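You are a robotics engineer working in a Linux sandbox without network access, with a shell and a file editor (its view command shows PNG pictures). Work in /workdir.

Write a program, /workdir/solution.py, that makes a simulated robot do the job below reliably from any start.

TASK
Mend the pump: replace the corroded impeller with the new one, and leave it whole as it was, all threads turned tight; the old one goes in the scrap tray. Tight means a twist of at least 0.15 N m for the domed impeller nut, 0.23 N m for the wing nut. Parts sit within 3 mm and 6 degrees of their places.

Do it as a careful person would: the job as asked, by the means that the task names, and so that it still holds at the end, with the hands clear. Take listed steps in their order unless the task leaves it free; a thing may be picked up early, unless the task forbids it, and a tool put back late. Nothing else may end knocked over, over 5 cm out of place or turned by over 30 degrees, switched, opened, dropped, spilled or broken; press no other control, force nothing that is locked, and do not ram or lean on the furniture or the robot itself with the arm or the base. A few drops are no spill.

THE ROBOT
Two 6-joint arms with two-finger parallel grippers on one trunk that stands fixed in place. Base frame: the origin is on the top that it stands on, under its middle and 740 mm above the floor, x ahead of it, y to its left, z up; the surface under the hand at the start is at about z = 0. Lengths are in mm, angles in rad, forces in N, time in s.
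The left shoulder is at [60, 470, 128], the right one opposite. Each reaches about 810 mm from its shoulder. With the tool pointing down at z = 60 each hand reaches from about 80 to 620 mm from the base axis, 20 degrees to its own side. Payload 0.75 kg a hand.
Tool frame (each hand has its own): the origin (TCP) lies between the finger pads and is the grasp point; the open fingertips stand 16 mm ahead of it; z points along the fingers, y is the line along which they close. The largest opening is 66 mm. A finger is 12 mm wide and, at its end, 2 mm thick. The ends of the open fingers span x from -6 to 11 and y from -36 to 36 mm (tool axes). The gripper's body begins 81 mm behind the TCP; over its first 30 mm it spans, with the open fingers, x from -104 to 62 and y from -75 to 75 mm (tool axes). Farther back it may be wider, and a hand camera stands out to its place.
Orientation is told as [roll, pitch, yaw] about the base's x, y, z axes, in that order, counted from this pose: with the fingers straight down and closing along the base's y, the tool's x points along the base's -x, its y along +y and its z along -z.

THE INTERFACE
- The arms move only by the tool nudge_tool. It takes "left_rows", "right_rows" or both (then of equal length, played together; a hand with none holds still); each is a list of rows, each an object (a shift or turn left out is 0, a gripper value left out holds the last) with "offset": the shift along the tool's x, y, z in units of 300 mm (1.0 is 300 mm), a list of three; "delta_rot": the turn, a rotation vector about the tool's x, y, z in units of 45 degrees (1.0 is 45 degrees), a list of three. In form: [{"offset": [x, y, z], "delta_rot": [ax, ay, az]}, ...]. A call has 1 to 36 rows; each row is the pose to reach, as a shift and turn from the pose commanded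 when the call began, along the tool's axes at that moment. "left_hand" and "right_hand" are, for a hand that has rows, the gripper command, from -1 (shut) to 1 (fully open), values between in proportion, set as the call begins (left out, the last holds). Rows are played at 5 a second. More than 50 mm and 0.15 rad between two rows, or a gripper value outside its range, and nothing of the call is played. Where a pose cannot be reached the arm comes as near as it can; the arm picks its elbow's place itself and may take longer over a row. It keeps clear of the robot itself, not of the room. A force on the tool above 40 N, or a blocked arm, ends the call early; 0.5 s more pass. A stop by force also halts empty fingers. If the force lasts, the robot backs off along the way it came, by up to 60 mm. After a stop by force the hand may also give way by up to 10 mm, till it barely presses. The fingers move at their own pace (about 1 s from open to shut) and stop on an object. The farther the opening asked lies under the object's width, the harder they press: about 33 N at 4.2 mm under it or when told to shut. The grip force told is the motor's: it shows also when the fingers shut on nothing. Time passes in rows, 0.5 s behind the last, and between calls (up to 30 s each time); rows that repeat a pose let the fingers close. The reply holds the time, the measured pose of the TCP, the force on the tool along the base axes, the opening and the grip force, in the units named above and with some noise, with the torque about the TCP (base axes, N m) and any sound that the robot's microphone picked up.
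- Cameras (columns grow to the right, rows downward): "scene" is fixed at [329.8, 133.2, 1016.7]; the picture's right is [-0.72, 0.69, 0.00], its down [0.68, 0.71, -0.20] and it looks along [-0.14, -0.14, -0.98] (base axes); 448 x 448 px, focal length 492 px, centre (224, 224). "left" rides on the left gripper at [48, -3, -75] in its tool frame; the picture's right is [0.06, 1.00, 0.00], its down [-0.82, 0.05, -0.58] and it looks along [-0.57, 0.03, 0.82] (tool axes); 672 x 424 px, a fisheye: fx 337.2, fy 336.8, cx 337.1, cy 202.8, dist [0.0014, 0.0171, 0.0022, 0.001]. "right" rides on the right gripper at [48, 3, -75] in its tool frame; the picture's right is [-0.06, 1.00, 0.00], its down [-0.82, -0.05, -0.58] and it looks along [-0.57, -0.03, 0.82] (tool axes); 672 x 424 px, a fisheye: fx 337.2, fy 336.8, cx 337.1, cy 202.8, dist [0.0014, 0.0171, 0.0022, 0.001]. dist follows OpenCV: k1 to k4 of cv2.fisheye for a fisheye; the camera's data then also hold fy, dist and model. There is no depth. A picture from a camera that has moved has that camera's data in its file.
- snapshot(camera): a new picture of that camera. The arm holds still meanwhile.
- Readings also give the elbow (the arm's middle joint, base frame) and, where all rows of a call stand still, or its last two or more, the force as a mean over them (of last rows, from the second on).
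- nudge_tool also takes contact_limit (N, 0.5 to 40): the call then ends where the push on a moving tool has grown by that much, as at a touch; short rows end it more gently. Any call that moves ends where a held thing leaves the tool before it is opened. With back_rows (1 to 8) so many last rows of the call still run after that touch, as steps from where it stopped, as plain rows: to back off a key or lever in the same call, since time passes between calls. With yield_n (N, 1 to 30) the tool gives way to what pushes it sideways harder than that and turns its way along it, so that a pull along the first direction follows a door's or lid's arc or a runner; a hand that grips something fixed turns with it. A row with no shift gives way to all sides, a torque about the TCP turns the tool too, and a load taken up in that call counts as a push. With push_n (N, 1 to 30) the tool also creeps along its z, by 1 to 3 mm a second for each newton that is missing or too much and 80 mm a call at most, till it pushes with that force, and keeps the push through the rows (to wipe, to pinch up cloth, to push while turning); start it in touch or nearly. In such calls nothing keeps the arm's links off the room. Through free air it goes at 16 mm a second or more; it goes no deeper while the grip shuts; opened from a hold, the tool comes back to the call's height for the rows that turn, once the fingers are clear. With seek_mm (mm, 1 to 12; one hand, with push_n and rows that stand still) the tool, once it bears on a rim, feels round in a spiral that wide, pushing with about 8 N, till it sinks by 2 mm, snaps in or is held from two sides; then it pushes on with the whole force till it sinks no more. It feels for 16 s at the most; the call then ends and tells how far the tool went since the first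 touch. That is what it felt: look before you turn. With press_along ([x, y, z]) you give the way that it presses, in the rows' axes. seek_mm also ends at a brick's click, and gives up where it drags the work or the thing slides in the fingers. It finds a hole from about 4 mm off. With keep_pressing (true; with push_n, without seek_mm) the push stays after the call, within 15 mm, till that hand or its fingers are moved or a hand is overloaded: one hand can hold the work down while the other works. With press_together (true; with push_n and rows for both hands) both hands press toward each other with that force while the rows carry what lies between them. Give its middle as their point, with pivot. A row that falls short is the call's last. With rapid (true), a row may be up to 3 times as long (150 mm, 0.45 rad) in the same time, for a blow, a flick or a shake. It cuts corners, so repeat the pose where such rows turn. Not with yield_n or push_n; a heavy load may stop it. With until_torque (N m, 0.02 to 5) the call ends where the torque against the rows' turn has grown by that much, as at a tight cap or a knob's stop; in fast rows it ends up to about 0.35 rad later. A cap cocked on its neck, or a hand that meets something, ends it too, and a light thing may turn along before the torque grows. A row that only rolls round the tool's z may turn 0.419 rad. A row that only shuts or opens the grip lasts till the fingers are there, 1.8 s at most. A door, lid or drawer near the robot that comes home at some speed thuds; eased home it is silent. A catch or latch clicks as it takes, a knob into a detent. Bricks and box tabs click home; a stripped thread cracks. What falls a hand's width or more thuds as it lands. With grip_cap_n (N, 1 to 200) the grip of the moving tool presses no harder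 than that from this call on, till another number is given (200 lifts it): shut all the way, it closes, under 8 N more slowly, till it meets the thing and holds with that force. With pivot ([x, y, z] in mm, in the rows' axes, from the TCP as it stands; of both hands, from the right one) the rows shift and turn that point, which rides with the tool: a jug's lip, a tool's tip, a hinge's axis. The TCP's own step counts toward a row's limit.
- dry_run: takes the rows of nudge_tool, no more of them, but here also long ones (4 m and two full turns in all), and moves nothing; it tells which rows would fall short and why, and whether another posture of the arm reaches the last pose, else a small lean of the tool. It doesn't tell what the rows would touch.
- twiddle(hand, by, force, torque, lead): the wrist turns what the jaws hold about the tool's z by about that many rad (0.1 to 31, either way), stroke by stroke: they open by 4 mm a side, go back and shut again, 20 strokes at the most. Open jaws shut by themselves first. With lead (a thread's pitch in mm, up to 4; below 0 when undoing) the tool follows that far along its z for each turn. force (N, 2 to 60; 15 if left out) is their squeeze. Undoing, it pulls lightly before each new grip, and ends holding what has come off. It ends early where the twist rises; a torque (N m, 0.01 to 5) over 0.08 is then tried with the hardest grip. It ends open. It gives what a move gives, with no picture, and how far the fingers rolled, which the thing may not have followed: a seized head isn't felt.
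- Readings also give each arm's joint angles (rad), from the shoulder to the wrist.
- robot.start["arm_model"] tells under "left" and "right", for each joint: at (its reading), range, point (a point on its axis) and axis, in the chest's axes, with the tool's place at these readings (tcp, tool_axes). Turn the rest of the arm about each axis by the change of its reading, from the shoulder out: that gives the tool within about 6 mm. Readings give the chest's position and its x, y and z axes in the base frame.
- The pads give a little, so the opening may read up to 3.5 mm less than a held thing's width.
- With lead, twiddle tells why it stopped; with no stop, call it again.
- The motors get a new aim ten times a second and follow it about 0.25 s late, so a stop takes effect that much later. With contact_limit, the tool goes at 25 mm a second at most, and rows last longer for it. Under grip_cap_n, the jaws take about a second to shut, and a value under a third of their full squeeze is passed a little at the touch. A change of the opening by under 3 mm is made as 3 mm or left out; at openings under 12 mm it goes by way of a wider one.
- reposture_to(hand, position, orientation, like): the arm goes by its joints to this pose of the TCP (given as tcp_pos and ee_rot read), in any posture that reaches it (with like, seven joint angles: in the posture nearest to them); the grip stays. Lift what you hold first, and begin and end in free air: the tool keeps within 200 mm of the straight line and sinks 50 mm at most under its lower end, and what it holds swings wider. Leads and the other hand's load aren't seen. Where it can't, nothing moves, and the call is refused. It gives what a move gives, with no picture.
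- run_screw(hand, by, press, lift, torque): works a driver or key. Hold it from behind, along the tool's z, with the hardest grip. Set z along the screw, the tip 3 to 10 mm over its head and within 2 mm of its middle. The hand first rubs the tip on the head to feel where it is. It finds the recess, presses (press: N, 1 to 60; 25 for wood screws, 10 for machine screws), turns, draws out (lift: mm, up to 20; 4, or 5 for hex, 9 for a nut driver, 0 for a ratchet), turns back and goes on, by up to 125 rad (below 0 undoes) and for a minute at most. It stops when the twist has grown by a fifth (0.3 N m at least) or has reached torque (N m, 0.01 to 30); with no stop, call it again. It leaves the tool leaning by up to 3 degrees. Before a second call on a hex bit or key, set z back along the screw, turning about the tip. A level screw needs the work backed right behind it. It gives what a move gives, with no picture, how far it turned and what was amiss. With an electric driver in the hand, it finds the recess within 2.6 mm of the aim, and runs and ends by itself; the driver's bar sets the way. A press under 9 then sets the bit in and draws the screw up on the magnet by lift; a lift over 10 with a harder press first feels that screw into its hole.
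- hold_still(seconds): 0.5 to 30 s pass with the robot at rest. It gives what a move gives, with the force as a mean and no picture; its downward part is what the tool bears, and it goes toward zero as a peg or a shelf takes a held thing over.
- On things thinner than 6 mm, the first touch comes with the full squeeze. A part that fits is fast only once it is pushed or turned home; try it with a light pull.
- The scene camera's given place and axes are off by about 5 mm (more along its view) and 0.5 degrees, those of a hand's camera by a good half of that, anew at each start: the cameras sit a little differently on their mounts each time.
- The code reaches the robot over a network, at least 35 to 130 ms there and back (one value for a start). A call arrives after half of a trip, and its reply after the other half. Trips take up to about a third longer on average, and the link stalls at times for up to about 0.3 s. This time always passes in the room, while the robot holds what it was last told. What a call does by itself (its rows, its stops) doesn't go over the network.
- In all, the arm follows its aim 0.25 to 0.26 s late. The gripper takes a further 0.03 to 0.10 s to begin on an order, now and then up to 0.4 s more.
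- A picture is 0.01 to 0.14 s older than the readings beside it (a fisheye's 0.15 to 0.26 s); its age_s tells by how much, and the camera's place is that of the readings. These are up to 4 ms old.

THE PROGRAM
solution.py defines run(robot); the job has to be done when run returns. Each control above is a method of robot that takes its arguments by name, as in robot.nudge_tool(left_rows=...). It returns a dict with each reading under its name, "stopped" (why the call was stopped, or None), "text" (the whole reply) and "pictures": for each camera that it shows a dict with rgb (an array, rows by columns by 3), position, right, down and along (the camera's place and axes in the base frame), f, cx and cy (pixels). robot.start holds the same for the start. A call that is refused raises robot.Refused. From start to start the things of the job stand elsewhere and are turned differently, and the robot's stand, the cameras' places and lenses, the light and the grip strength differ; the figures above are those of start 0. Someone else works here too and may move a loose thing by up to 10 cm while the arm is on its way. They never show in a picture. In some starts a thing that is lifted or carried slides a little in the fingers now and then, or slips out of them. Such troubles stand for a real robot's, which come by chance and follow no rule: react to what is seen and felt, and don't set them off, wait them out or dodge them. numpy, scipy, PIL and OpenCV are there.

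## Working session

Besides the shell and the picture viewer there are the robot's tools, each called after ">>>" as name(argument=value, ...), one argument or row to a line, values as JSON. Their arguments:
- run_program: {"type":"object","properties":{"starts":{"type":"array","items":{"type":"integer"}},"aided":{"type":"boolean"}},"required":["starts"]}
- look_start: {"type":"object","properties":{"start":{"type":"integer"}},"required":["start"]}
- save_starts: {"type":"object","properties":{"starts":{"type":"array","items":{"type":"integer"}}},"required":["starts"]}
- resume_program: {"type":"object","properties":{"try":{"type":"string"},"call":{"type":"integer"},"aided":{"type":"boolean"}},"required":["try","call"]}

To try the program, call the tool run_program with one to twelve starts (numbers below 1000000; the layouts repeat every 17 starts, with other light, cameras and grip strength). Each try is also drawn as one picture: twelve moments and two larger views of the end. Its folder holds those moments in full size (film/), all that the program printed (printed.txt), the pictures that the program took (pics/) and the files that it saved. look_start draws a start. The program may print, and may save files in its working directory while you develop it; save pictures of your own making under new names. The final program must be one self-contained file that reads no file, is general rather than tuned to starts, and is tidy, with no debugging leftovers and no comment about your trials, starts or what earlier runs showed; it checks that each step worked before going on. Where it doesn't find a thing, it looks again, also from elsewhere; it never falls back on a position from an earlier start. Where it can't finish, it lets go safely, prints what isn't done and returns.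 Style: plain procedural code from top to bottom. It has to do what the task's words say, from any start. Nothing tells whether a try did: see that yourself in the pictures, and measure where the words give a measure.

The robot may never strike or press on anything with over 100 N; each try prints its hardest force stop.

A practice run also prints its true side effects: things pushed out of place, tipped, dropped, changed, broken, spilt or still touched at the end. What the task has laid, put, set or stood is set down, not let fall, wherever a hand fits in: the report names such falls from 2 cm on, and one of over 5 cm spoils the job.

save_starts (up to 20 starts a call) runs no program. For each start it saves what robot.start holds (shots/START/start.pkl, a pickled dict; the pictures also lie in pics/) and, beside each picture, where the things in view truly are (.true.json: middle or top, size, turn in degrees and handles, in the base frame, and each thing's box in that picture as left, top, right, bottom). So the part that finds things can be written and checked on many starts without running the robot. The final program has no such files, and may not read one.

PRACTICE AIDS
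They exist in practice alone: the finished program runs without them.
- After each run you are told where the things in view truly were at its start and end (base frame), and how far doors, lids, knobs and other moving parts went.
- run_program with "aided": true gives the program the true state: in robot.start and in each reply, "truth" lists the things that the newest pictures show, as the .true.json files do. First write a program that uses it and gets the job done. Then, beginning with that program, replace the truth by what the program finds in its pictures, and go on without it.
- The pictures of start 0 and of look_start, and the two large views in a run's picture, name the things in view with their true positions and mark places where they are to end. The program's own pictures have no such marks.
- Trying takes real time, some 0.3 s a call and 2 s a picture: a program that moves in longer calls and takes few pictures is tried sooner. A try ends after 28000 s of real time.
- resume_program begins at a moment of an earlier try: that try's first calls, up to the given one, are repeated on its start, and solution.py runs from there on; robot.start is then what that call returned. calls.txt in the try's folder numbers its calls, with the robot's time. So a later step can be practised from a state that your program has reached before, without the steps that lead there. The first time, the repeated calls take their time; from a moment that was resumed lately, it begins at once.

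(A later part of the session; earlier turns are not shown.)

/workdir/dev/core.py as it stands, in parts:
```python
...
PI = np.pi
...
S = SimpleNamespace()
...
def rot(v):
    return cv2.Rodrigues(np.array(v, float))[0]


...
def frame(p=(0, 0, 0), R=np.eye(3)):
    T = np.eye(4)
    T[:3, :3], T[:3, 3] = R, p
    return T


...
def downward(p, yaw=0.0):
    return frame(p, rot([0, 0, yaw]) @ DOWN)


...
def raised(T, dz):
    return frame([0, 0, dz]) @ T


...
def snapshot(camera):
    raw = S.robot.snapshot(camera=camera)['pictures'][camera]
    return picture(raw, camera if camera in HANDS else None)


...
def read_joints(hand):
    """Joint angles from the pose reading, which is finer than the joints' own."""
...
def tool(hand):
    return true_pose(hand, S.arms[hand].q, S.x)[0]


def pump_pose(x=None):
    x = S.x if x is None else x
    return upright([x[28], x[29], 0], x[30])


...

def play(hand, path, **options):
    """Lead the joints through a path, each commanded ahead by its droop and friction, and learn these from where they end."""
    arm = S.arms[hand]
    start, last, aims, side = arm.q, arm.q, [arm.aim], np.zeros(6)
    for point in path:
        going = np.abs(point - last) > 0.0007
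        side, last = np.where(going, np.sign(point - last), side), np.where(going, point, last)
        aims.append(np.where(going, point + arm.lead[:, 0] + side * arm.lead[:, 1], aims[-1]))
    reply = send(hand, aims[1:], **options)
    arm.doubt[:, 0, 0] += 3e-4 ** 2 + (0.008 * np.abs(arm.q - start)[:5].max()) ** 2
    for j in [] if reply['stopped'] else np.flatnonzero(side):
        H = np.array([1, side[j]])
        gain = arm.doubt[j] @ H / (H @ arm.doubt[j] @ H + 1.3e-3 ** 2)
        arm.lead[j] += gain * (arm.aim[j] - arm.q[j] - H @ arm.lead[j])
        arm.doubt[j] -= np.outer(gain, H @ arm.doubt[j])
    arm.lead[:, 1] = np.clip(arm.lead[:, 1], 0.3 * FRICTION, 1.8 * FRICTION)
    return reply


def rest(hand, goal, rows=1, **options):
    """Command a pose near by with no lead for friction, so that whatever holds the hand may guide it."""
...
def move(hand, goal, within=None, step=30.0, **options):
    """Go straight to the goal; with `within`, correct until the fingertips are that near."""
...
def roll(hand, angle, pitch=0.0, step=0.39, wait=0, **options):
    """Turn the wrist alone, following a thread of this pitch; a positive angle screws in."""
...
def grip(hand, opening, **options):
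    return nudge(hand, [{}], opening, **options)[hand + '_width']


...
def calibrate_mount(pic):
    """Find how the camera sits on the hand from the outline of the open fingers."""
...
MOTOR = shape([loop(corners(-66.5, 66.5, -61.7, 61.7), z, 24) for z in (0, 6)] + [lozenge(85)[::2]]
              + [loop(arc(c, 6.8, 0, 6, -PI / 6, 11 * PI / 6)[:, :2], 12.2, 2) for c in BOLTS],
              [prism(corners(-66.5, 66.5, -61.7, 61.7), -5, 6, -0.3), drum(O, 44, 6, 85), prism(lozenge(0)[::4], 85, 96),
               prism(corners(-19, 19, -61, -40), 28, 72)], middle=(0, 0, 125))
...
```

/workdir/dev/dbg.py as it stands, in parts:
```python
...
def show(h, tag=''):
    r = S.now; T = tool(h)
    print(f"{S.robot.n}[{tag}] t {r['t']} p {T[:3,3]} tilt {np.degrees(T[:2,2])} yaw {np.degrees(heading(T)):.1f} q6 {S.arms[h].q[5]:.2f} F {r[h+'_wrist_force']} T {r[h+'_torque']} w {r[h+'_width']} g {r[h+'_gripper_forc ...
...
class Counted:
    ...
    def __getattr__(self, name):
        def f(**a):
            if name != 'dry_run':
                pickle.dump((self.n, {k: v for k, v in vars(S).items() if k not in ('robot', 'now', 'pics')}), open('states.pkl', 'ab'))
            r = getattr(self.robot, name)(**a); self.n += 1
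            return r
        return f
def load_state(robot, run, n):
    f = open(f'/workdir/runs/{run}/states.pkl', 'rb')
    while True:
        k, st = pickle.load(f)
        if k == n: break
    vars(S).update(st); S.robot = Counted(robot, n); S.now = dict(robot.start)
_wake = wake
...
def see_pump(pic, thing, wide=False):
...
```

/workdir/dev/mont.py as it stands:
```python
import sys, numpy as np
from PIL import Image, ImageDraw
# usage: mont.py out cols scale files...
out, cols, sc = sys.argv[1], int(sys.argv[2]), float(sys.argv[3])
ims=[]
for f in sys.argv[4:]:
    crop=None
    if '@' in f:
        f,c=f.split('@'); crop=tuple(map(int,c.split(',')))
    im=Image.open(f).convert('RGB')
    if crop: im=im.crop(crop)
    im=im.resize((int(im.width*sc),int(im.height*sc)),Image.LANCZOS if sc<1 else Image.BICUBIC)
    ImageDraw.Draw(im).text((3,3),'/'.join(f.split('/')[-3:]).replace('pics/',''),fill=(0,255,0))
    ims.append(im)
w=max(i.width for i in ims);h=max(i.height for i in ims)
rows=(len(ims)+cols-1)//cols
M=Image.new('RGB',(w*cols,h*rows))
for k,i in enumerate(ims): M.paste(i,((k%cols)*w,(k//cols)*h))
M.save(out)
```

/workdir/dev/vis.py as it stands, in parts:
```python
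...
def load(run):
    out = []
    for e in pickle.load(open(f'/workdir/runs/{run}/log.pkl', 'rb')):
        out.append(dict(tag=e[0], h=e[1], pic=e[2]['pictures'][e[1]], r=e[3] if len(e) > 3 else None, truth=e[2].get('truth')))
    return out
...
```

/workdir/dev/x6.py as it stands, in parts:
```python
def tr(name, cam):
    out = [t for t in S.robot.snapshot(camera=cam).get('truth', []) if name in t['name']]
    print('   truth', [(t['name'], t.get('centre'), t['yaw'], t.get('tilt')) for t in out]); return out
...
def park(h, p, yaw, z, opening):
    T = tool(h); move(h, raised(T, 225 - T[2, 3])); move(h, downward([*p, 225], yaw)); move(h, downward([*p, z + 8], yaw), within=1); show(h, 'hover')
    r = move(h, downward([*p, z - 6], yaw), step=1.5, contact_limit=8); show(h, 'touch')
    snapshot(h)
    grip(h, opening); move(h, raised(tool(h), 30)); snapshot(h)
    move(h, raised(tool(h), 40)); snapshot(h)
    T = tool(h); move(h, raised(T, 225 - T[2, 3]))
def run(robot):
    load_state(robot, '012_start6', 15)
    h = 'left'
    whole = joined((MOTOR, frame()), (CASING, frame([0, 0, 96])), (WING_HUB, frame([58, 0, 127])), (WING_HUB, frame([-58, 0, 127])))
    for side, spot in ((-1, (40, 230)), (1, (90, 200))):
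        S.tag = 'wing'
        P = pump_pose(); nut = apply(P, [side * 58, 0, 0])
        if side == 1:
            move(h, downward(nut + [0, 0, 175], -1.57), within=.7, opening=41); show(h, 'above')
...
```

```bash
cd /workdir; ls runs; cut -c1-170 runs/013*/printed.txt | head -44; tail -3 runs/013*/calls.txt
```

```text
002_start6
003_start6
004_start6
005_start6
006_start6
007_start6
008_start1
009_start1
009_start6
010_start6
011_start6
012_start6
013_start6
17[st1] t 33.4 p [163.09 127.03 144.97] tilt [ 0.1  -0.39] yaw 89.4 q6 2.91 F [0.7, -4.1, -1.9] T [-0.02, -0.09, -0.06] w 15.5 g 32.0 
20[st2] t 42.0 p [163.16 127.54 145.82] tilt [ 0.31 -0.2 ] yaw 89.4 q6 2.91 F [0.9, -3.7, -0.1] T [0.03, -0.07, -0.05] w 15.8 g 31.7 
23[st3] t 50.0 p [163.06 127.54 146.81] tilt [ 0.31 -0.2 ] yaw 89.4 q6 2.91 F [0.7, -2.9, -0.5] T [0.02, -0.03, -0.07] w 15.8 g 32.2 
26[st4] t 57.7 p [163.26 127.73 147.41] tilt [ 0.2  -0.11] yaw 89.0 q6 2.90 F [0.2, -1.7, 0.0] T [0.03, -0.13, -0.05] w 15.8 g 32.2 
29[st5] t 65.4 p [163.25 127.83 148.29] tilt [ 0.3  -0.09] yaw 89.4 q6 2.91 F [0.2, -2.8, 1.8] T [0.0, -0.08, -0.04] w 15.8 g 32.1 
32[st6] t 73.0 p [163.25 128.32 148.68] tilt [0.19 0.01] yaw 89.1 q6 2.90 F [0.0, 0.5, 2.1] T [0.1, -0.04, -0.05] w 15.8 g 32.1 
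35[st7] t 80.8 p [162.95 127.13 149.43] tilt [ 0.32 -0.38] yaw 89.1 q6 2.91 F [1.1, -2.7, 1.0] T [0.07, -0.07, -0.04] w 15.8 g 31.4 
38[st8] t 88.5 p [163.14 127.52 149.91] tilt [ 0.3  -0.21] yaw 89.4 q6 2.91 F [1.6, -2.5, 0.0] T [0.03, -0.09, -0.06] w 15.8 g 32.3 
41[st9] t 96.3 p [163.24 127.52 150.61] tilt [ 0.31 -0.21] yaw 89.2 q6 2.91 F [2.0, -3.4, 0.2] T [0.12, -0.08, -0.04] w 15.8 g 31.9 
44[st10] t 104.0 p [163.14 127.71 151.1 ] tilt [ 0.18 -0.1 ] yaw 89.4 q6 2.91 F [0.8, -3.4, 0.0] T [0.06, -0.01, -0.06] w 15.8 g 32.0 
47[st11] t 111.6 p [163.14 127.71 151.8 ] tilt [ 0.19 -0.11] yaw 89.1 q6 2.90 F [-0.1, -0.3, 0.1] T [0.12, -0.03, -0.06] w 15.8 g 32.2 
50[st12] t 119.3 p [163.34 127.9  152.7 ] tilt [ 0.2  -0.11] yaw 89.0 q6 2.90 F [0.2, -2.1, 0.5] T [0.02, -0.09, -0.11] w 15.8 g 31.9 
51[pull -0.0] t 120.3 p [163.34 127.9  152.7 ] tilt [ 0.16 -0.09] yaw 89.7 q6 2.91 F [1.7, -3.5, -13.1] T [-0.03, -0.07, -0.06] w 15.8 g 32.0 
55[st13] t 128.8 p [163.04 128.89 153.06] tilt [0.05 0.18] yaw 89.3 q6 2.91 F [0.1, 0.3, 0.3] T [0.05, 0.04, -0.03] w 15.8 g 32.4 
56[pull 4.6] t 129.8 p [163.   128.27 157.63] tilt [0.07 0.31] yaw 89.8 q6 2.92 F [0.5, -0.4, -1.0] T [-0.02, -0.01, -0.07] w 15.8 g 32.1 
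58[] t 131.8 p [162.87 128.21 169.81] tilt [-0.08  0.41] yaw 89.9 q6 2.92 F [-0.3, 0.9, -2.2] T [-0.05, 0.0, -0.03] w 15.8 g 31.6 
   truth [('wing nut', [160.0, 128.0, 163.0], 81.0, 1), ('wing nut', [160.0, 12.0, 138.0], -90.0, 0)]
64[hover] t 143.7 p [ 40.39 229.48  27.88] tilt [ 0.1  -0.46] yaw -90.0 q6 0.15 F [-0.4, -2.3, -0.5] T [-0.03, 0.02, -0.01] w 15.8 g 31.6 
65[touch] t 146.2 p [ 40.67 231.51  18.5 ] tilt [ 0.2  -0.12] yaw -90.2 q6 0.15 F [0.4, -1.5, 1.0] T [-0.06, 0.02, 0.02] w 15.8 g 31.9 stopped in row 9 (left hand): the f
   truth [('wing nut', [36.0, 232.0, 11.0], -100.0, 0), ('wing nut', [160.0, 12.0, 138.0], -90.0, 0)]
76[above] t 157.7 p [162.21  12.92 173.79] tilt [-0.11  0.26] yaw -90.0 q6 -0.15 F [0.4, -3.6, 0.2] T [0.0, -0.02, -0.01] w 41.0 g 0.0 
pump fit 0.7 123 [ 0.43 -0.89  0.97 -0.07  0.12 -0.02]
[161.75  11.22   0.27]
80[down] t 161.9 p [162.11  11.51 145.72] tilt [0.08 0.01] yaw -89.8 q6 -0.14 F [0.9, -2.1, -0.3] T [-0.02, 0.05, -0.01] w 41.0 g 0.1 
82[st1] t 169.4 p [162.23   9.8  146.21] tilt [ 0.03 -0.42] yaw 89.5 q6 2.99 F [0.6, -3.8, 0.5] T [0.08, -0.11, -0.06] w 15.5 g 32.5 
85[st2] t 177.0 p [162.22   9.   147.03] tilt [ 0.17 -0.65] yaw 89.2 q6 2.99 F [2.5, -5.1, -0.2] T [0.06, -0.03, -0.02] w 15.8 g 32.2 
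88[st3] t 184.7 p [162.11   8.91 147.62] tilt [ 0.28 -0.65] yaw 89.0 q6 2.98 F [2.2, -7.4, 0.6] T [-0.03, -0.07, -0.06] w 15.8 g 31.7 
91[st4] t 192.4 p [162.21  10.3  148.07] tilt [ 0.14 -0.31] yaw 89.2 q6 2.99 F [0.8, -4.4, 0.5] T [0.06, -0.05, -0.06] w 15.8 g 32.6 
94[st5] t 200.2 p [162.12  10.19 148.81] tilt [ 0.03 -0.43] yaw 89.3 q6 2.99 F [-0.2, -2.6, -0.4] T [0.04, -0.06, -0.07] w 15.8 g 32.0 
97[st6] t 207.9 p [162.21   9.4  149.32] tilt [ 0.29 -0.65] yaw 89.0 q6 2.98 F [1.6, -3.5, -0.4] T [0.02, -0.08, -0.04] w 15.8 g 32.2 
100[st7] t 215.6 p [162.21   9.3  150.12] tilt [ 0.22 -0.65] yaw 89.1 q6 2.99 F [1.6, -4.2, -6.5] T [-0.08, -0.07, -0.05] w 15.8 g 31.9 
103[st8] t 223.4 p [162.21  10.39 150.68] tilt [ 0.09 -0.32] yaw 89.1 q6 2.98 F [0.5, -2.8, 0.5] T [0.01, -0.07, -0.1] w 15.8 g 31.8 
106[st9] t 231.1 p [162.11   9.2  151.52] tilt [ 0.22 -0.65] yaw 89.1 q6 2.99 F [1.6, -3.8, 0.0] T [0.01, -0.09, -0.06] w 15.8 g 32.0 
109[st10] t 238.9 p [162.41   9.19 152.22] tilt [ 0.21 -0.64] yaw 89.5 q6 2.99 F [1.3, -5.4, 0.1] T [0.01, -0.08, -0.07] w 15.8 g 31.9 
112[st11] t 246.8 p [162.11  10.19 152.99] tilt [ 0.04 -0.32] yaw 89.0 q6 2.98 F [0.6, -2.5, 0.2] T [-0.06, -0.12, -0.07] w 15.8 g 31.9 
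115[st12] t 254.6 p [162.32  10.48 153.39] tilt [ 0.03 -0.32] yaw 89.3 q6 2.99 F [0.8, -2.1, 0.3] T [-0.02, -0.09, -0.11] w 15.8 g 31.7 
116[pull -0.0] t 255.5 p [162.32  10.48 153.39] tilt [ 0.01 -0.3 ] yaw 89.8 q6 3.00 F [1.0, -3.2, -11.7] T [-0.04, -0.04, -0.07] w 15.8 g 31.8 
120[st13] t 264.1 p [162.     8.79 154.85] tilt [ 0.17 -0.77] yaw 89.2 q6 2.99 F [1.6, -5.2, -0.4] T [-0.05, -0.01, -0.04] w 15.8 g 31.6 
121[pull 2.9] t 265.0 p [161.9    9.38 157.71] tilt [ 0.12 -0.51] yaw 90.0 q6 3.00 F [0.3, -0.7, -0.7] T [0.0, -0.01, -0.03] w 15.8 g 32.4 
123[] t 267.0 p [161.99   9.17 168.29] tilt [ 0.11 -0.4 ] yaw 89.9 q6 3.00 F [0.1, -0.8, -1.8] T [-0.01, 0.0, 0.01] w 15.8 g 32.0 
   truth [('wing nut', [36.0, 232.0, 11.0], -100.0, 0), ('wing nut', [160.0, 13.0, 160.0], 80.0, 1)]
128[hover] t 277.9 p [ 89.23 200.19  25.45] tilt [0.17 0.23] yaw -89.6 q6 -0.02 F [0.7, -0.3, 0.8] T [0.07, 0.03, -0.01] w 15.8 g 32.2 
129[touch] t 280.2 p [ 91.04 199.99  18.9 ] tilt [ 0.19 -0.06] yaw -89.6 q6 -0.02 F [-0.2, 0.4, 2.1] T [0.02, -0.04, -0.02] w 15.8 g 32.1 stopped in row 9 (left hand): th
   truth [('wing nut', [36.0, 232.0, 11.0], -100.0, 0), ('wing nut', [87.0, 198.0, 11.0], -100.0, 0)]
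177 336.9 s snapshot
178 341.0 s nudge_tool
179 341.1 s snapshot
```

```bash
cd /workdir/runs/013_start6/pics; ls *left.png | tr '\n' ' '; python3 ../../../dev/mont.py /tmp/m.png 2 1.0 $(ls *left.png | tail -3) $(ls *left.png | tail -6 | head -1)
```

```text
076_left.png 078_left.png 079_left.png 086_left.png 090_left.png 092_left.png 094_left.png 099_left.png 153_left.png 155_left.png 156_left.png 162_left.png 165_left.png 167_left.png 169_left.png 171_left.png 177_left.png 179_left.png 181_left.png 183_left.png 185_left.png 187_left.png 189_left.png 190_left.png 200_left.png 203_left.png 205_left.png 207_left.png 210_left.png 212_left.png 214_left.png 
```

View /tmp/m.png

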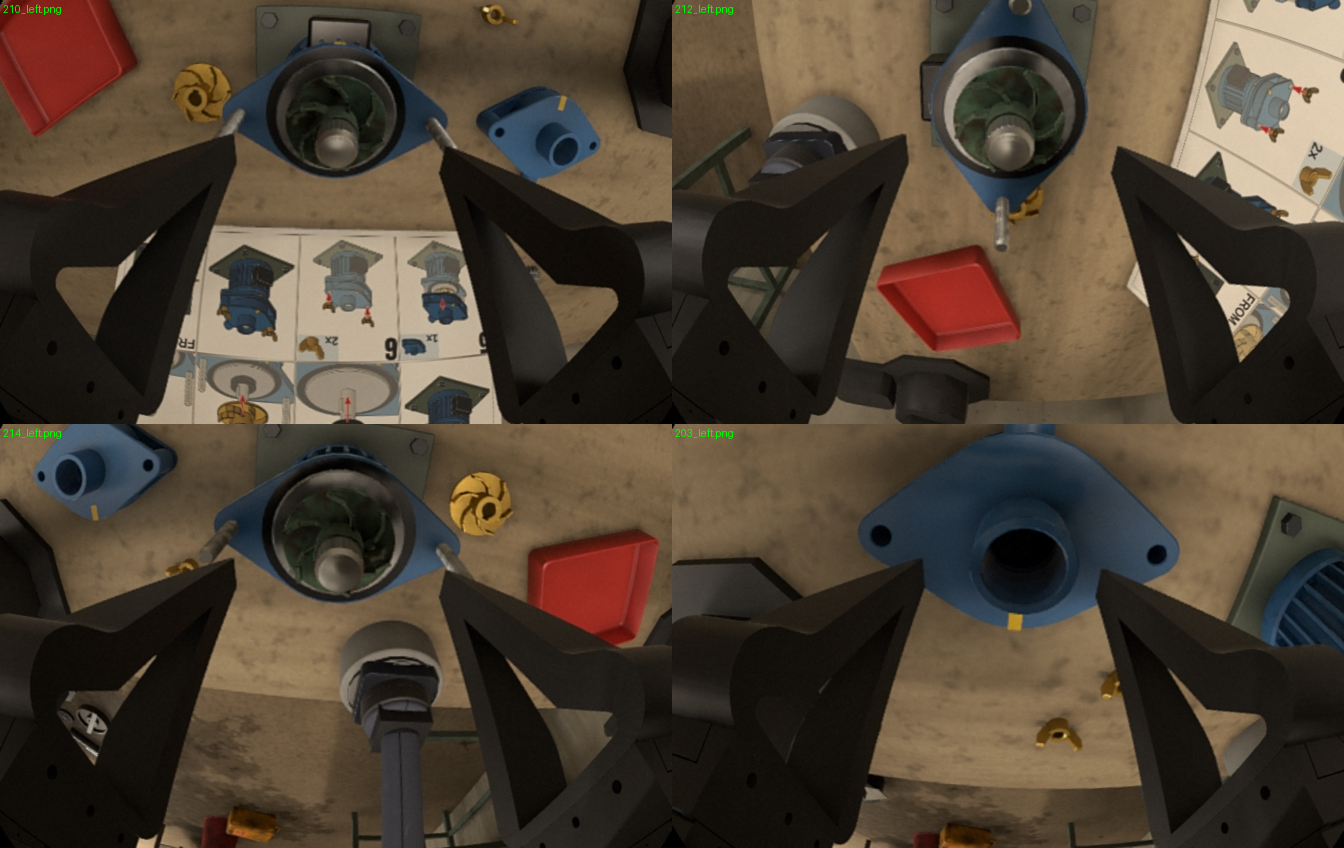

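```bash
cd /workdir; python3 - <<'E'
s=open('dev/x6.py').read()
a=s.index('def run(')
open('dev/xlib.py','w').write(s[:a])
E
cat > dev/x7.py <<'E'
def run(robot):
    load_state(robot, '013_start6', 178); S.arms['left'].q = read_joints('left')
    h = 'left'
    P = pump_pose(); c = P[:3, 3]
    S.tag = 'dome'
    move(h, downward(c + [0, 0, 170], -1.57), within=.7, opening=36); show(h, 'above'); snapshot(h)
    T0 = downward(c + [0, 0, 145.5], -1.57)
    move(h, T0, within=.7, step=8); show(h, 'down'); snapshot(h)
    for k in range(25):
        rest(h, raised(T0, 1.25 / 2 * k), 5, opening=0); show(h, 'grip')
        roll(h, -PI, 1.25, step=.39 if k else .12); show(h, f'st{k + 1}')
        if k in (0, 1, 4): tr('impeller', h)
        if k >= 3:
            T = tool(h); move(h, raised(T, 3)); dz = tool(h)[2, 3] - T[2, 3]; show(h, f'pull {dz:.1f}')
            if S.now[h + '_wrist_force'][2] > -6: break
            rest(h, raised(T0, 1.25 / 2 * (k + 1)) @ frame(R=rot([0, 0, -PI])))
        roll(h, PI, wait=3, opening=32)
    snapshot(h)
    move(h, raised(tool(h), 12), step=4); show(h); snapshot(h); tr('domed', h)
    park(h, (20, 180), -1.57, 18.5, 41); tr('domed', h)
    S.tag = 'old'
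    for yaw, z, back in ((0, 175, 5), (-1.57, 160, 0), (-3.1, 160, 0), (1.57, 175, 5)):
        move(h, downward(c + [0, 0, z], yaw) @ frame([back, 0, 0]), opening=66); see_pump(snapshot(h), MOTOR)
    tr('impeller', h); show(h)
    S.robot.hold_still(seconds=.7)
E
python3 - <<'E'
s=open('/workdir/dev/dbg.py').read()
s=s.replace("""        if k == n: break
    vars(S).update(st)""","""        if k >= n: break
    vars(S).update(st)""").replace("""    while True:
        k, st = pickle.load(f)
""","""    while True:
        try: k, st = pickle.load(f)
        except EOFError: break
""")
s=s.replace("""            r = getattr(self.robot, name)(**a); self.n += 1
""","""            r = getattr(self.robot, name)(**a); self.n += 1
            if name == 'snapshot': self.pic = self.n
""")
open('/workdir/dev/dbg.py','w').write(s)
E
sed -i "s/'013_start6', 178/'013_start6', 179/" dev/x7.py; cat dev/core.py dev/dbg.py dev/xlib.py dev/x7.py > solution.py
```

```text
(no output)
```

>>> resume_program(
  try="013_start6",
  call=179,
  aided=true,
)

```text
start 6: the program ran to its end; ended at 512 s after 95 calls; force stops 0; side effects: none; picture: runs/014_start6/film.png
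truly, at the start (base frame, mm): new impeller middle [174.0, -48.0, 10.0], turned 167.0 degrees; blue pump casing middle [172.0, 70.0, 125.0], turned -90.0 degrees; domed impeller nut middle [160.0, 70.0, 136.0], turned -90.0 degrees; wing nut middle [160.0, 128.0, 138.0], turned -90.0 degrees; wing nut middle [160.0, 12.0, 138.0], turned -90.0 degrees; scrap top [111.0, -201.0, 4.0], turned -68.0 degrees; pump leaflet middle [416.0, 44.0, 133.0], turned -89.0 degrees; twenty tooth gear middle [400.0, 350.0, 10.0], turned -82.0 degrees; scrap tray middle [111.0, -201.0, 16.0], turned -68.0 degrees
truly, at the end (base frame, mm): new impeller middle [174.0, -48.0, 10.0], turned 167.0 degrees; blue pump casing middle [196.0, 273.0, 29.0], turned -90.0 degrees; domed impeller nut middle [15.0, 179.0, 10.0], turned -92.0 degrees; wing nut middle [36.0, 232.0, 11.0], turned -100.0 degrees; wing nut middle [87.0, 198.0, 11.0], turned -100.0 degrees; corroded impeller middle [160.0, 70.0, 117.0], turned -90.0 degrees; scrap top [111.0, -201.0, 4.0], turned -68.0 degrees; pump leaflet middle [416.0, 44.0, 133.0], turned -89.0 degrees; scrap tray middle [111.0, -201.0, 16.0], turned -68.0 degrees; twenty tooth gear middle [400.0, 350.0, 10.0], turned -82.0 degrees
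 p [163.03  68.31 153.22] tilt [-0.14  0.23] yaw 89.8 q6 2.96 F [2.2, -5.4, -21.0] T [-0.11, 0.14, 0.01] w 18.4 g 32.1 
231[grip] t 439.2 p [163.13  68.52 153.44] tilt [-0.15  0.12] yaw -89.8 q6 -0.17 F [0.8, -3.5, 0.0] T [-0.06, -0.01, -0.02] w 18.7 g 32.5 
232[st11] t 441.6 p [163.14  68.21 154.06] tilt [-0.09 -0.02] yaw 89.2 q6 2.95 F [-0.4, -3.2, -1.5] T [0.01, 0.01, -0.06] w 18.7 g 31.7 
233[pull -0.0] t 442.5 p [163.13  68.21 154.02] tilt [-0.13  0.22] yaw 89.7 q6 2.96 F [1.7, -4.3, -17.7] T [-0.22, 0.06, -0.01] w 18.7 g 32.1 
236[grip] t 448.5 p [163.11  68.92 154.29] tilt [-0.06  0.36] yaw -89.9 q6 -0.17 F [0.1, -2.0, 0.5] T [0.03, 0.07, -0.01] w 18.7 g 31.8 
237[st12] t 450.9 p [163.03  67.61 154.97] tilt [-0.09 -0.08] yaw 89.0 q6 2.95 F [0.5, -3.0, -0.4] T [0.06, 0.04, -0.06] w 18.7 g 32.2 
238[pull -0.0] t 451.8 p [163.03  67.61 154.97] tilt [-0.11 -0.06] yaw 89.7 q6 2.96 F [0.4, -6.4, -18.7] T [-0.16, -0.01, -0.03] w 18.7 g 32.9 
241[grip] t 457.7 p [163.1   69.13 155.29] tilt [0.06 0.26] yaw -89.8 q6 -0.17 F [0.5, -0.7, -0.4] T [0.03, 0.02, 0.02] w 18.7 g 32.3 
242[st13] t 460.3 p [163.02  67.71 155.77] tilt [ 0.01 -0.17] yaw 89.6 q6 2.96 F [1.3, -3.2, -0.6] T [-0.03, 0.02, -0.03] w 18.7 g 31.9 
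243[pull 7.4] t 461.3 p [162.4   68.09 163.17] tilt [-0.13 -0.06] yaw 89.8 q6 2.96 F [-0.1, -0.1, -1.6] T [-0.02, -0.02, -0.04] w 18.7 g 32.1 
245[] t 463.2 p [162.58  68.75 179.07] tilt [-0.15 -0.06] yaw 89.8 q6 2.96 F [0.6, -0.4, -0.8] T [-0.04, -0.03, 0.01] w 18.7 g 32.2 
   truth [('domed impeller nut', [159.0, 71.0, 168.0], 88.0, 1)]
254[hover] t 478.0 p [ 19.73 180.38  25.97] tilt [ 0.09 -0.02] yaw -90.3 q6 0.21 F [0.3, 0.0, -0.1] T [0.05, -0.02, -0.01] w 18.7 g 32.2 
255[touch] t 479.7 p [ 19.51 179.69  21.27] tilt [ 0.11 -0.02] yaw -90.3 q6 0.21 F [0.3, 0.6, 3.1] T [0.03, 0.01, -0.01] w 18.7 g 32.1 stopped in row 6 (left hand): the force on the tool changed by as much
   truth [('domed impeller nut', [15.0, 179.0, 10.0], -92.0, 0)]
pump fit 0.68 67 [ 0.15 -0.06  0.04 -0.07 -0.08  0.03]
pump fit 0.69 23 [ 0.25 -0.29  0.07  0.03 -0.05 -0.04]
pump fit 0.75 59 [ 0.24 -0.14  0.02 -0.02  0.09  0.12]
pump fit 0.69 31 [ 1.41 -0.03 -0.66  0.08  0.13  0.03]
   truth [('new impeller', [174.0, -48.0, 10.0], 167.0, 0), ('domed impeller nut', [15.0, 179.0, 10.0], -92.0, 0), ('corroded impeller', [160.0, 70.0, 117.0], -90.0, 0)]
273[] t 509.7 p [162.5   64.   174.93] tilt [-0.07  0.25] yaw 89.9 q6 2.97 F [-1.2, 2.0, -0.4] T [-0.03, 0.01, -0.04] w 65.9 g 0.1
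```

```bash
cd /workdir; cut -c1-170 runs/014*/printed.txt | head -34; tail -3 runs/014*/calls.txt
```

```text
180[above] t 345.0 p [162.98  69.58 170.65] tilt [-0.04 -0.05] yaw -90.1 q6 -0.18 F [0.6, -2.3, 0.7] T [0.0, 0.03, -0.03] w 36.0 g 0.0 
182[down] t 346.9 p [162.97  68.84 144.26] tilt [-0.12 -0.05] yaw -90.0 q6 -0.18 F [0.4, -0.9, 1.2] T [0.04, 0.03, -0.03] w 36.0 g 0.1 
184[grip] t 348.6 p [163.37  69.64 143.93] tilt [-0.07  0.12] yaw -90.1 q6 -0.18 F [0.3, -0.8, 0.7] T [0.03, 0.08, 0.02] w 18.7 g 31.8 
185[st1] t 354.6 p [162.97  67.15 144.51] tilt [ 0.04 -0.4 ] yaw 89.5 q6 2.96 F [1.0, -4.2, -0.4] T [-0.06, -0.07, -0.03] w 18.7 g 31.7 
   truth [('new impeller', [174.0, -48.0, 10.0], 167.0, 0), ('domed impeller nut', [160.0, 70.0, 137.0], 90.0, 0), ('corroded impeller', [160.0, 70.0, 117.0], -90.0, 0)]
188[grip] t 359.8 p [162.94  68.56 144.93] tilt [ 0.09 -0.02] yaw -89.7 q6 -0.17 F [-0.4, -0.2, -0.4] T [0.05, 0.06, 0.05] w 18.4 g 32.4 
189[st2] t 362.2 p [162.96  67.95 145.37] tilt [ 0.04 -0.18] yaw 89.1 q6 2.95 F [1.6, -3.8, -5.8] T [0.01, -0.02, -0.05] w 18.4 g 31.6 
   truth [('new impeller', [174.0, -48.0, 10.0], 167.0, 0), ('domed impeller nut', [160.0, 70.0, 138.0], -91.0, 0), ('corroded impeller', [160.0, 70.0, 117.0], -90.0, 0)]
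192[grip] t 367.2 p [162.83  69.26 145.81] tilt [0.07 0.15] yaw -89.7 q6 -0.17 F [-0.2, -0.3, 0.4] T [-0.1, 0.0, 0.04] w 18.7 g 31.7 
193[st3] t 369.6 p [162.64  67.56 146.28] tilt [ 0.16 -0.29] yaw 88.9 q6 2.95 F [1.6, -2.6, -0.2] T [-0.08, -0.11, -0.06] w 18.7 g 31.5 
195[grip] t 374.8 p [162.72  69.76 146.59] tilt [0.06 0.26] yaw -89.7 q6 -0.17 F [-0.6, 0.1, -0.8] T [0.02, 0.04, 0.0] w 18.4 g 32.3 
196[st4] t 377.1 p [163.05  67.15 147.29] tilt [ 0.16 -0.34] yaw 89.2 q6 2.96 F [0.8, -4.4, -0.1] T [-0.01, -0.09, -0.03] w 18.4 g 31.4 
197[pull 0.0] t 378.1 p [163.06  67.14 147.3 ] tilt [ 0.03 -0.34] yaw 89.6 q6 2.96 F [1.5, -3.2, -10.8] T [0.02, 0.05, -0.04] w 18.4 g 32.5 
200[grip] t 384.0 p [163.03  70.04 147.57] tilt [-0.06  0.42] yaw -89.8 q6 -0.17 F [0.0, 0.4, 0.4] T [0.0, -0.02, 0.03] w 18.7 g 32.3 
201[st5] t 386.3 p [163.04  66.54 148.1 ] tilt [ 0.16 -0.46] yaw 89.3 q6 2.96 F [0.7, -4.8, 0.0] T [0.04, -0.01, -0.02] w 18.7 g 32.2 
   truth [('new impeller', [174.0, -48.0, 10.0], 167.0, 0), ('domed impeller nut', [160.0, 70.0, 140.0], 89.0, 0), ('corroded impeller', [160.0, 70.0, 117.0], -90.0, 0)]
203[pull -0.0] t 387.4 p [163.04  66.54 148.1 ] tilt [ 0.15 -0.45] yaw 89.6 q6 2.96 F [1.0, -1.9, -9.9] T [0.0, -0.06, -0.07] w 18.7 g 32.3 
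206[grip] t 393.3 p [162.83  69.54 148.4 ] tilt [-0.05  0.25] yaw -89.8 q6 -0.17 F [0.0, -0.5, 0.0] T [-0.01, -0.05, 0.04] w 18.7 g 32.5 
207[st6] t 395.6 p [162.84  67.24 148.99] tilt [ 0.15 -0.34] yaw 89.4 q6 2.96 F [0.3, -5.0, 0.7] T [0.02, -0.03, -0.05] w 18.7 g 32.6 
208[pull 0.0] t 396.6 p [162.85  67.23 149.  ] tilt [ 0.02 -0.33] yaw 89.8 q6 2.97 F [1.6, -3.7, -11.5] T [-0.05, -0.03, -0.05] w 18.4 g 31.7 
211[grip] t 402.6 p [162.92  70.34 149.57] tilt [-0.07  0.48] yaw -89.8 q6 -0.17 F [0.0, 0.7, -0.5] T [0.04, -0.06, 0.02] w 18.4 g 32.2 
212[st7] t 404.9 p [162.83  66.44 150.21] tilt [ 0.17 -0.47] yaw 88.8 q6 2.95 F [1.4, -4.6, -0.2] T [-0.04, -0.07, -0.04] w 18.4 g 32.3 
213[pull -0.0] t 405.9 p [162.93  66.44 150.2 ] tilt [ 0.14 -0.44] yaw 89.7 q6 2.96 F [1.7, -4.8, -10.6] T [-0.07, 0.01, -0.04] w 18.4 g 31.9 
216[grip] t 411.7 p [162.92  69.63 150.5 ] tilt [-0.05  0.25] yaw -89.7 q6 -0.17 F [0.3, -0.5, -0.6] T [0.05, -0.04, 0.02] w 18.4 g 32.5 
217[st8] t 414.0 p [163.03  67.04 151.09] tilt [ 0.15 -0.34] yaw 89.2 q6 2.96 F [2.4, -5.3, -1.5] T [-0.04, -0.01, -0.03] w 18.4 g 32.2 
218[pull 0.0] t 415.0 p [163.04  67.03 151.11] tilt [ 0.03 -0.4 ] yaw 89.6 q6 2.96 F [1.6, -4.8, -13.2] T [-0.13, 0.05, -0.1] w 18.4 g 32.3 
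221[grip] t 420.8 p [162.7   69.74 151.77] tilt [0.04 0.38] yaw -89.6 q6 -0.17 F [-0.2, -2.3, 0.8] T [0.09, 0.08, 0.04] w 18.4 g 32.2 
222[st9] t 423.1 p [163.03  67.02 152.38] tilt [ 0.02 -0.23] yaw 89.4 q6 2.96 F [0.7, -4.6, -0.6] T [-0.03, 0.04, -0.04] w 18.4 g 32.3 
223[pull 0.1] t 424.1 p [163.02  66.92 152.52] tilt [-0.09  0.23] yaw 89.8 q6 2.96 F [1.1, -3.9, -13.4] T [-0.16, 0.04, -0.02] w 18.4 g 31.8 
226[grip] t 429.9 p [163.01  68.23 152.71] tilt [-0.05  0.19] yaw -89.7 q6 -0.17 F [0.7, -3.4, -0.1] T [-0.02, 0.03, 0.05] w 18.7 g 32.0 
227[st10] t 432.2 p [163.02  68.32 153.11] tilt [-0.    0.22] yaw 89.3 q6 2.96 F [0.1, -3.2, -3.3] T [0.03, 0.09, -0.04] w 18.4 g 31.9 
228[pull 0.1] t 433.2 p [163.03  68.31 153.22] tilt [-0.14  0.23] yaw 89.8 q6 2.96 F [2.2, -5.4, -21.0] T [-0.11, 0.14, 0.01] w 18.4 g 32.1 
231[grip] t 439.2 p [163.13  68.52 153.44] tilt [-0.15  0.12] yaw -89.8 q6 -0.17 F [0.8, -3.5, 0.0] T [-0.06, -0.01, -0.02] w 18.7 g 32.5 
232[st11] t 441.6 p [163.14  68.21 154.06] tilt [-0.09 -0.02] yaw 89.2 q6 2.95 F [-0.4, -3.2, -1.5] T [0.01, 0.01, -0.06] w 18.7 g 31.7 
272 509.8 s snapshot
273 510.2 s snapshot
274 511.5 s hold_still
```

```bash
cd /workdir/runs/014_start6/pics; ls *left.png | tr '\n' ' '; F=($(ls *left.png)); n=${#F[@]}; python3 ../../../dev/mont.py /tmp/m.png 3 1.6 ${F[$((n-5))]}@200,0,480,240 ${F[$((n-4))]}@200,0,480,240 ${F[$((n-3))]}@200,0,480,240 ${F[$((n-2))]}@200,0,480,240 ${F[$((n-11))]}@200,40,480,280 ${F[$((n-8))]}@200,0,480,240
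```

```text
216_left.png 218_left.png 220_left.png 224_left.png 228_left.png 241_left.png 286_left.png 288_left.png 289_left.png 299_left.png 302_left.png 304_left.png 306_left.png 308_left.png 310_left.png 313_left.png 316_left.png 317_left.png 
```

View /tmp/m.png

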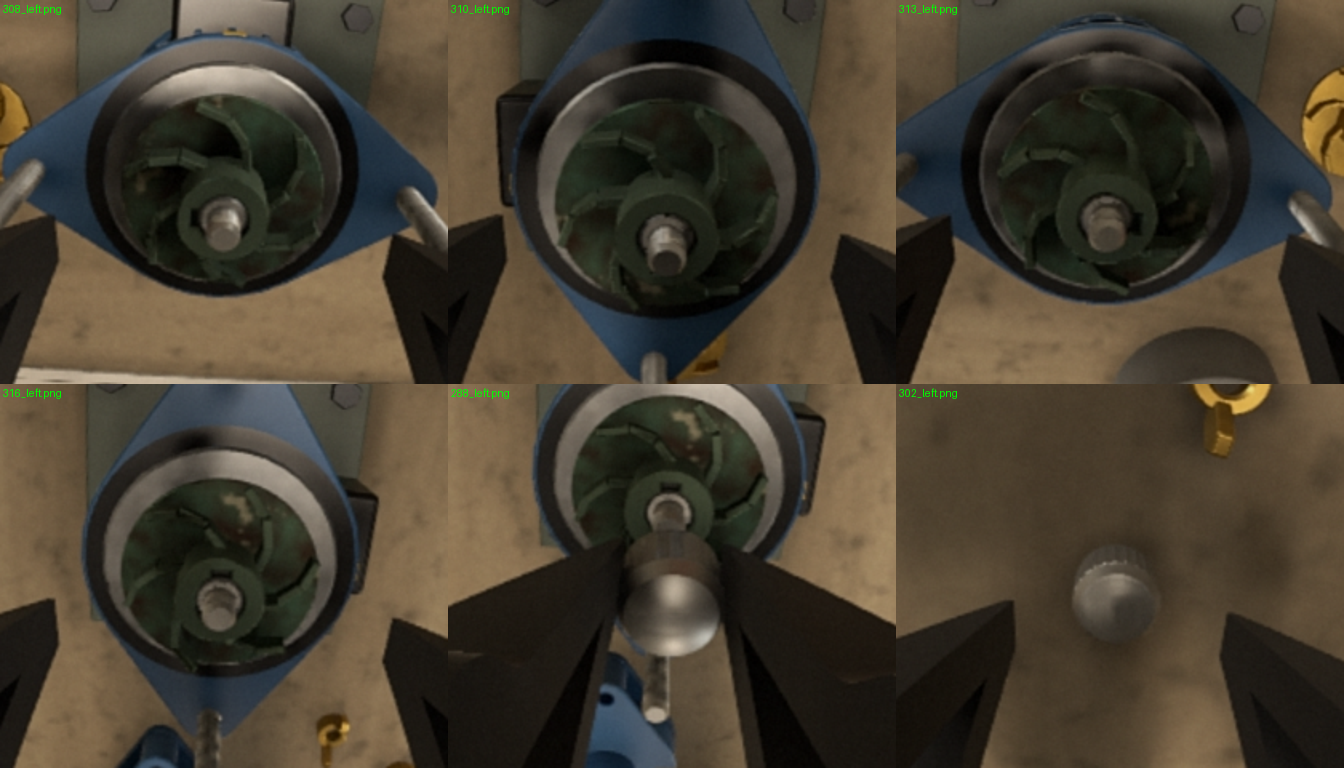

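```bash
cd /workdir
python3 - <<'E'
s=open('/workdir/dev/core.py').read()
s=s.replace("def play(hand, path, **options):","def play(hand, path, free=True, **options):")
s=s.replace("for j in [] if reply['stopped'] else np.flatnonzero(side):","for j in np.flatnonzero(side) if free and not reply['stopped'] else []:")
open('/workdir/dev/core.py','w').write(s)
E
cat > dev/x8.py <<'E'
def run(robot):
    load_state(robot, '014_start6', 273); S.arms['left'].q = read_joints('left')
    h = 'left'
    P = pump_pose(); c = P[:3, 3]
    S.tag = 'oldgrip'
    move(h, downward(c + [0, 0, 160], -3.14), within=.7, opening=40); show(h, 'above')
    T0 = downward(c + [0, 0, 137.5], -3.14)
    move(h, T0, within=.7, step=8); show(h, 'down'); snapshot(h)
    rest(h, T0, 5, opening=0); show(h, 'grip'); snapshot(h)
    for k in range(4):
        move(h, raised(T0, 10 * k + 10), step=3, free=False); show(h, 'lift'); snapshot(h)
    tr('corroded', h)
    park(h, (-60, 250), -3.14, 30.5, 45); tr('corroded', h)
    S.tag = 'shaft'
    for yaw, z, back in ((0, 175, 5), (-1.57, 160, 0), (-3.1, 160, 0), (1.57, 160, 0), (1.57, 190, 10)):
        move(h, downward(c + [0, 0, z], yaw) @ frame([back, 0, 0]), opening=66); see_pump(snapshot(h), MOTOR)
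    move(h, downward([200, 300, 280], 0))
    h = 'right'; S.tag = 'right'
    for k, yaw in enumerate((0, 1.57, 3.0)):
        move(h, downward([160, 0, 220], yaw) @ frame([15, 0, 0]))
        pic = snapshot(h)
        if k == 0:
            f = calibrate_mount(pic); print('fingers', f.score, S.x[22:28])
        see_pump(pic, MOTOR, k == 0)
    S.tag = 'new'
    p = np.array([174 + 2.8, -48 - 1, 30.5])
    G = downward(p, -1.35) @ frame(R=rot([0, .35, 0])); print(G)
    for d in (120, 60, 30):
        move(h, G @ frame([0, 0, -d]), opening=45, within=1); show(h, 'near'); snapshot(h)
    move(h, G, within=1, step=8); show(h, 'down'); snapshot(h)
    rest(h, G, 5, opening=0); show(h, 'grip'); snapshot(h)
    move(h, raised(G, 20)); snapshot(h); tr('new', h)
    G = frame([20, -38, 0]) @ G
    move(h, raised(G, 20)); move(h, raised(G, 6), within=1)
    move(h, raised(G, -6), step=1.5, contact_limit=8); show(h, 'touch')
    grip(h, 45); move(h, tool(h) @ frame([0, 0, -40])); snapshot(h); move(h, tool(h) @ frame([0, 0, -100])); snapshot(h); tr('new', h)
    move(h, downward([150, -330, 300]))
    S.robot.hold_still(seconds=.7)
E
cat dev/core.py dev/dbg.py dev/xlib.py dev/x8.py > solution.py; python3 - <<'E'
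import sys; sys.path.insert(0,'/workdir/dev')
from core import *
print((downward([0,0,0], -1.35) @ frame(R=rot([0, .35, 0]))).round(2))
E
```

```text
[[-0.21  0.98 -0.08  0.  ]
 [ 0.92  0.22  0.33  0.  ]
 [ 0.34  0.   -0.94  0.  ]
 [ 0.    0.    0.    1.  ]]
```

>>> resume_program(
  try="014_start6",
  call=274,
  aided=true,
)

```text
start 6: the program ran to its end; ended at 635 s after 80 calls; force stops 0; side effects: none; picture: runs/015_start6/film.png
truly, at the start (base frame, mm): new impeller middle [174.0, -48.0, 10.0], turned 167.0 degrees; blue pump casing middle [172.0, 70.0, 125.0], turned -90.0 degrees; domed impeller nut middle [160.0, 70.0, 136.0], turned -90.0 degrees; wing nut middle [160.0, 128.0, 138.0], turned -90.0 degrees; wing nut middle [160.0, 12.0, 138.0], turned -90.0 degrees; scrap top [111.0, -201.0, 4.0], turned -68.0 degrees; pump leaflet middle [416.0, 44.0, 133.0], turned -89.0 degrees; twenty tooth gear middle [400.0, 350.0, 10.0], turned -82.0 degrees; scrap tray middle [111.0, -201.0, 16.0], turned -68.0 degrees
truly, at the end (base frame, mm): shaft seal middle [160.0, 70.0, 103.0], turned -90.0 degrees; new impeller middle [198.0, -84.0, 10.0], turned 167.0 degrees; blue pump casing middle [196.0, 273.0, 29.0], turned -90.0 degrees; domed impeller nut middle [15.0, 179.0, 10.0], turned -92.0 degrees; wing nut middle [36.0, 232.0, 11.0], turned -100.0 degrees; wing nut middle [87.0, 198.0, 11.0], turned -100.0 degrees; corroded impeller middle [-66.0, 249.0, 10.0], turned -90.0 degrees; scrap top [111.0, -201.0, 4.0], turned -68.0 degrees; scrap tray middle [111.0, -201.0, 16.0], turned -68.0 degrees; twenty tooth gear middle [400.0, 350.0, 10.0], turned -82.0 degrees; pump leaflet middle [416.0, 44.0, 133.0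], turned -89.0 degrees
162.98  69.34 156.3 ] tilt [-0.08  0.38] yaw -179.7 q6 -1.74 F [-0.7, -0.7, -1.3] T [-0.05, 0.01, 0.01] w 22.0 g 32.1 
285[lift] t 531.8 p [162.95  69.51 165.18] tilt [-0.09  0.49] yaw -179.9 q6 -1.74 F [-0.5, 0.3, -1.7] T [-0.05, -0.04, 0.0] w 22.0 g 31.6 
287[lift] t 533.9 p [163.34  69.08 175.78] tilt [-0.09  0.48] yaw -179.9 q6 -1.74 F [0.2, 0.9, -2.4] T [0.0, -0.04, 0.04] w 22.0 g 32.0 
   truth [('corroded impeller', [160.0, 71.0, 155.0], -90.0, 0)]
295[hover] t 543.9 p [-59.57 250.35  38.11] tilt [0.19 0.37] yaw 179.4 q6 -1.00 F [0.9, 1.5, -0.9] T [-0.02, -0.01, -0.05] w 22.0 g 32.6 
296[touch] t 546.1 p [-60.03 250.08  31.84] tilt [0.04 0.37] yaw -179.9 q6 -0.99 F [0.5, -1.2, 1.4] T [-0.13, -0.02, 0.0] w 22.0 g 31.5 stopped in row 7 (left hand): the force on the tool changed by as much
   truth [('corroded impeller', [-66.0, 249.0, 10.0], -90.0, 0)]
pump fit 0.68 51 [ 0.16  0.27  0.17 -0.02 -0.08 -0.06]
pump fit 0.69 22 [ 0.47 -0.13  0.15  0.07 -0.02 -0.11]
pump fit 0.7 59 [ 0.73 -0.23  0.41  0.06  0.25  0.09]
pump fit 0.77 24 [ 0.09 -0.1  -0.08  0.07 -0.03  0.03]
pump fit 0.64 65 [-0.17 -0.73 -0.12  0.15 -0.09  0.05]
fingers 0.948304969741815 [-2.46  0.27  6.12  0.   -0.   -0.  ]
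pump fit 0.69 152 [-1.    5.25 -6.54  1.52  0.44  0.3 ]
pump fit 0.58 138 [-2.02 -0.59  2.46  1.02 -0.03 -0.14]
pump fit 0.62 160 [-0.05 -1.07 -0.31 -0.33 -0.12 -0.18]
[[ -0.21   0.98  -0.08 176.8 ]
 [  0.92   0.22   0.33 -49.  ]
 [  0.34   0.    -0.94  30.5 ]
 [  0.     0.     0.     1.  ]]
325[near] t 608.0 p [185.59 -88.59 142.95] tilt [-4.52 19.21] yaw -77.6 q6 2.39 F [-0.5, 0.6, 1.1] T [0.03, -0.01, 0.01] w 45.0 g 0.1 
329[near] t 611.5 p [180.71 -68.94  86.11] tilt [-5.09 18.88] yaw -77.9 q6 2.37 F [0.2, 0.5, 1.0] T [-0.05, 0.03, 0.0] w 45.0 g 0.1 
332[near] t 613.5 p [179.24 -59.    57.6 ] tilt [-4.36 19.49] yaw -77.7 q6 2.35 F [0.4, 1.4, 1.2] T [-0.02, -0.03, 0.0] w 45.0 g 0.0 
336[down] t 617.4 p [177.34 -48.84  30.66] tilt [-4.11 19.39] yaw -77.5 q6 2.34 F [-0.5, -1.6, 0.1] T [0.06, -0.03, -0.03] w 45.0 g 0.2 
338[grip] t 619.1 p [176.32 -49.44  29.94] tilt [-4.15 19.17] yaw -77.2 q6 2.34 F [0.2, 1.3, 0.0] T [-0.04, 0.02, 0.0] w 22.3 g 31.4 
   truth [('new impeller', [176.0, -49.0, 27.0], 168.0, 1)]
345[touch] t 625.0 p [197.24 -86.16  30.03] tilt [-4.31 19.5 ] yaw -77.2 q6 2.19 F [0.1, 1.1, 1.6] T [0.12, 0.08, -0.03] w 22.3 g 32.2 stopped in row 9 (right hand): the force on the tool changed by as muc
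   truth [('new impeller', [198.0, -84.0, 10.0], 167.0, 0)]
```

```bash
cd /workdir; cut -c1-170 runs/015*/printed.txt | head -22; tail -3 runs/015*/calls.txt; cd runs/015*/pics;  ls *.png | tr '\n' ' '
```

```text
276[above] t 522.9 p [163.49  69.02 159.69] tilt [ 0.1 -0.3] yaw -179.9 q6 -1.74 F [0.5, -2.7, -0.5] T [0.02, 0.01, -0.01] w 40.0 g 0.1 
277[down] t 524.4 p [162.85  69.19 138.36] tilt [-0.   -0.02] yaw -179.9 q6 -1.74 F [0.9, -0.3, 1.3] T [0.02, 0.01, 0.02] w 40.0 g 0.0 
279[grip] t 526.1 p [163.26  68.39 138.08] tilt [ 0.01 -0.14] yaw -179.9 q6 -1.74 F [0.3, -1.4, 0.2] T [0.0, 0.0, 0.03] w 22.0 g 32.0 
281[lift] t 528.0 p [163.2   68.48 145.8 ] tilt [0.06 0.28] yaw -179.7 q6 -1.74 F [-0.5, 0.5, -2.9] T [0.01, -0.01, -0.02] w 22.0 g 32.4 
283[lift] t 529.9 p [162.98  69.34 156.3 ] tilt [-0.08  0.38] yaw -179.7 q6 -1.74 F [-0.7, -0.7, -1.3] T [-0.05, 0.01, 0.01] w 22.0 g 32.1 
285[lift] t 531.8 p [162.95  69.51 165.18] tilt [-0.09  0.49] yaw -179.9 q6 -1.74 F [-0.5, 0.3, -1.7] T [-0.05, -0.04, 0.0] w 22.0 g 31.6 
287[lift] t 533.9 p [163.34  69.08 175.78] tilt [-0.09  0.48] yaw -179.9 q6 -1.74 F [0.2, 0.9, -2.4] T [0.0, -0.04, 0.04] w 22.0 g 32.0 
   truth [('corroded impeller', [160.0, 71.0, 155.0], -90.0, 0)]
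295[hover] t 543.9 p [-59.57 250.35  38.11] tilt [0.19 0.37] yaw 179.4 q6 -1.00 F [0.9, 1.5, -0.9] T [-0.02, -0.01, -0.05] w 22.0 g 32.6 
296[touch] t 546.1 p [-60.03 250.08  31.84] tilt [0.04 0.37] yaw -179.9 q6 -0.99 F [0.5, -1.2, 1.4] T [-0.13, -0.02, 0.0] w 22.0 g 31.5 stopped in row 7 (left hand): the 
   truth [('corroded impeller', [-66.0, 249.0, 10.0], -90.0, 0)]
pump fit 0.68 51 [ 0.16  0.27  0.17 -0.02 -0.08 -0.06]
pump fit 0.69 22 [ 0.47 -0.13  0.15  0.07 -0.02 -0.11]
pump fit 0.7 59 [ 0.73 -0.23  0.41  0.06  0.25  0.09]
pump fit 0.77 24 [ 0.09 -0.1  -0.08  0.07 -0.03  0.03]
pump fit 0.64 65 [-0.17 -0.73 -0.12  0.15 -0.09  0.05]
fingers 0.948304969741815 [-2.46  0.27  6.12  0.   -0.   -0.  ]
pump fit 0.69 152 [-1.    5.25 -6.54  1.52  0.44  0.3 ]
pump fit 0.58 138 [-2.02 -0.59  2.46  1.02 -0.03 -0.14]
pump fit 0.62 160 [-0.05 -1.07 -0.31 -0.33 -0.12 -0.18]
[[ -0.21   0.98  -0.08 176.8 ]
 [  0.92   0.22   0.33 -49.  ]
352 629.7 s snapshot
353 633.4 s nudge_tool
354 634.6 s hold_still
325_left.png 328_left.png 330_left.png 332_left.png 334_left.png 336_left.png 337_left.png 345_left.png 348_left.png 350_left.png 352_left.png 355_left.png 357_left.png 359_left.png 362_left.png 364_left.png 367_right.png 370_right.png 372_right.png 376_right.png 380_right.png 383_right.png 387_right.png 389_right.png 391_right.png 392_right.png 399_right.png 401_right.png 402_right.png 
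```

```bash
cd /workdir/runs/015_start6/pics; python3 ../../../dev/mont.py /tmp/m.png 3 1.6 355_left.png@200,0,480,240 357_left.png@200,0,480,240 359_left.png@200,0,480,240 362_left.png@200,0,480,240 334_left.png@200,40,480,280 336_left.png@200,40,480,280  383_right.png@200,40,480,280 387_right.png@200,60,480,300 391_right.png@200,60,480,300
```

```text
(no output)
```

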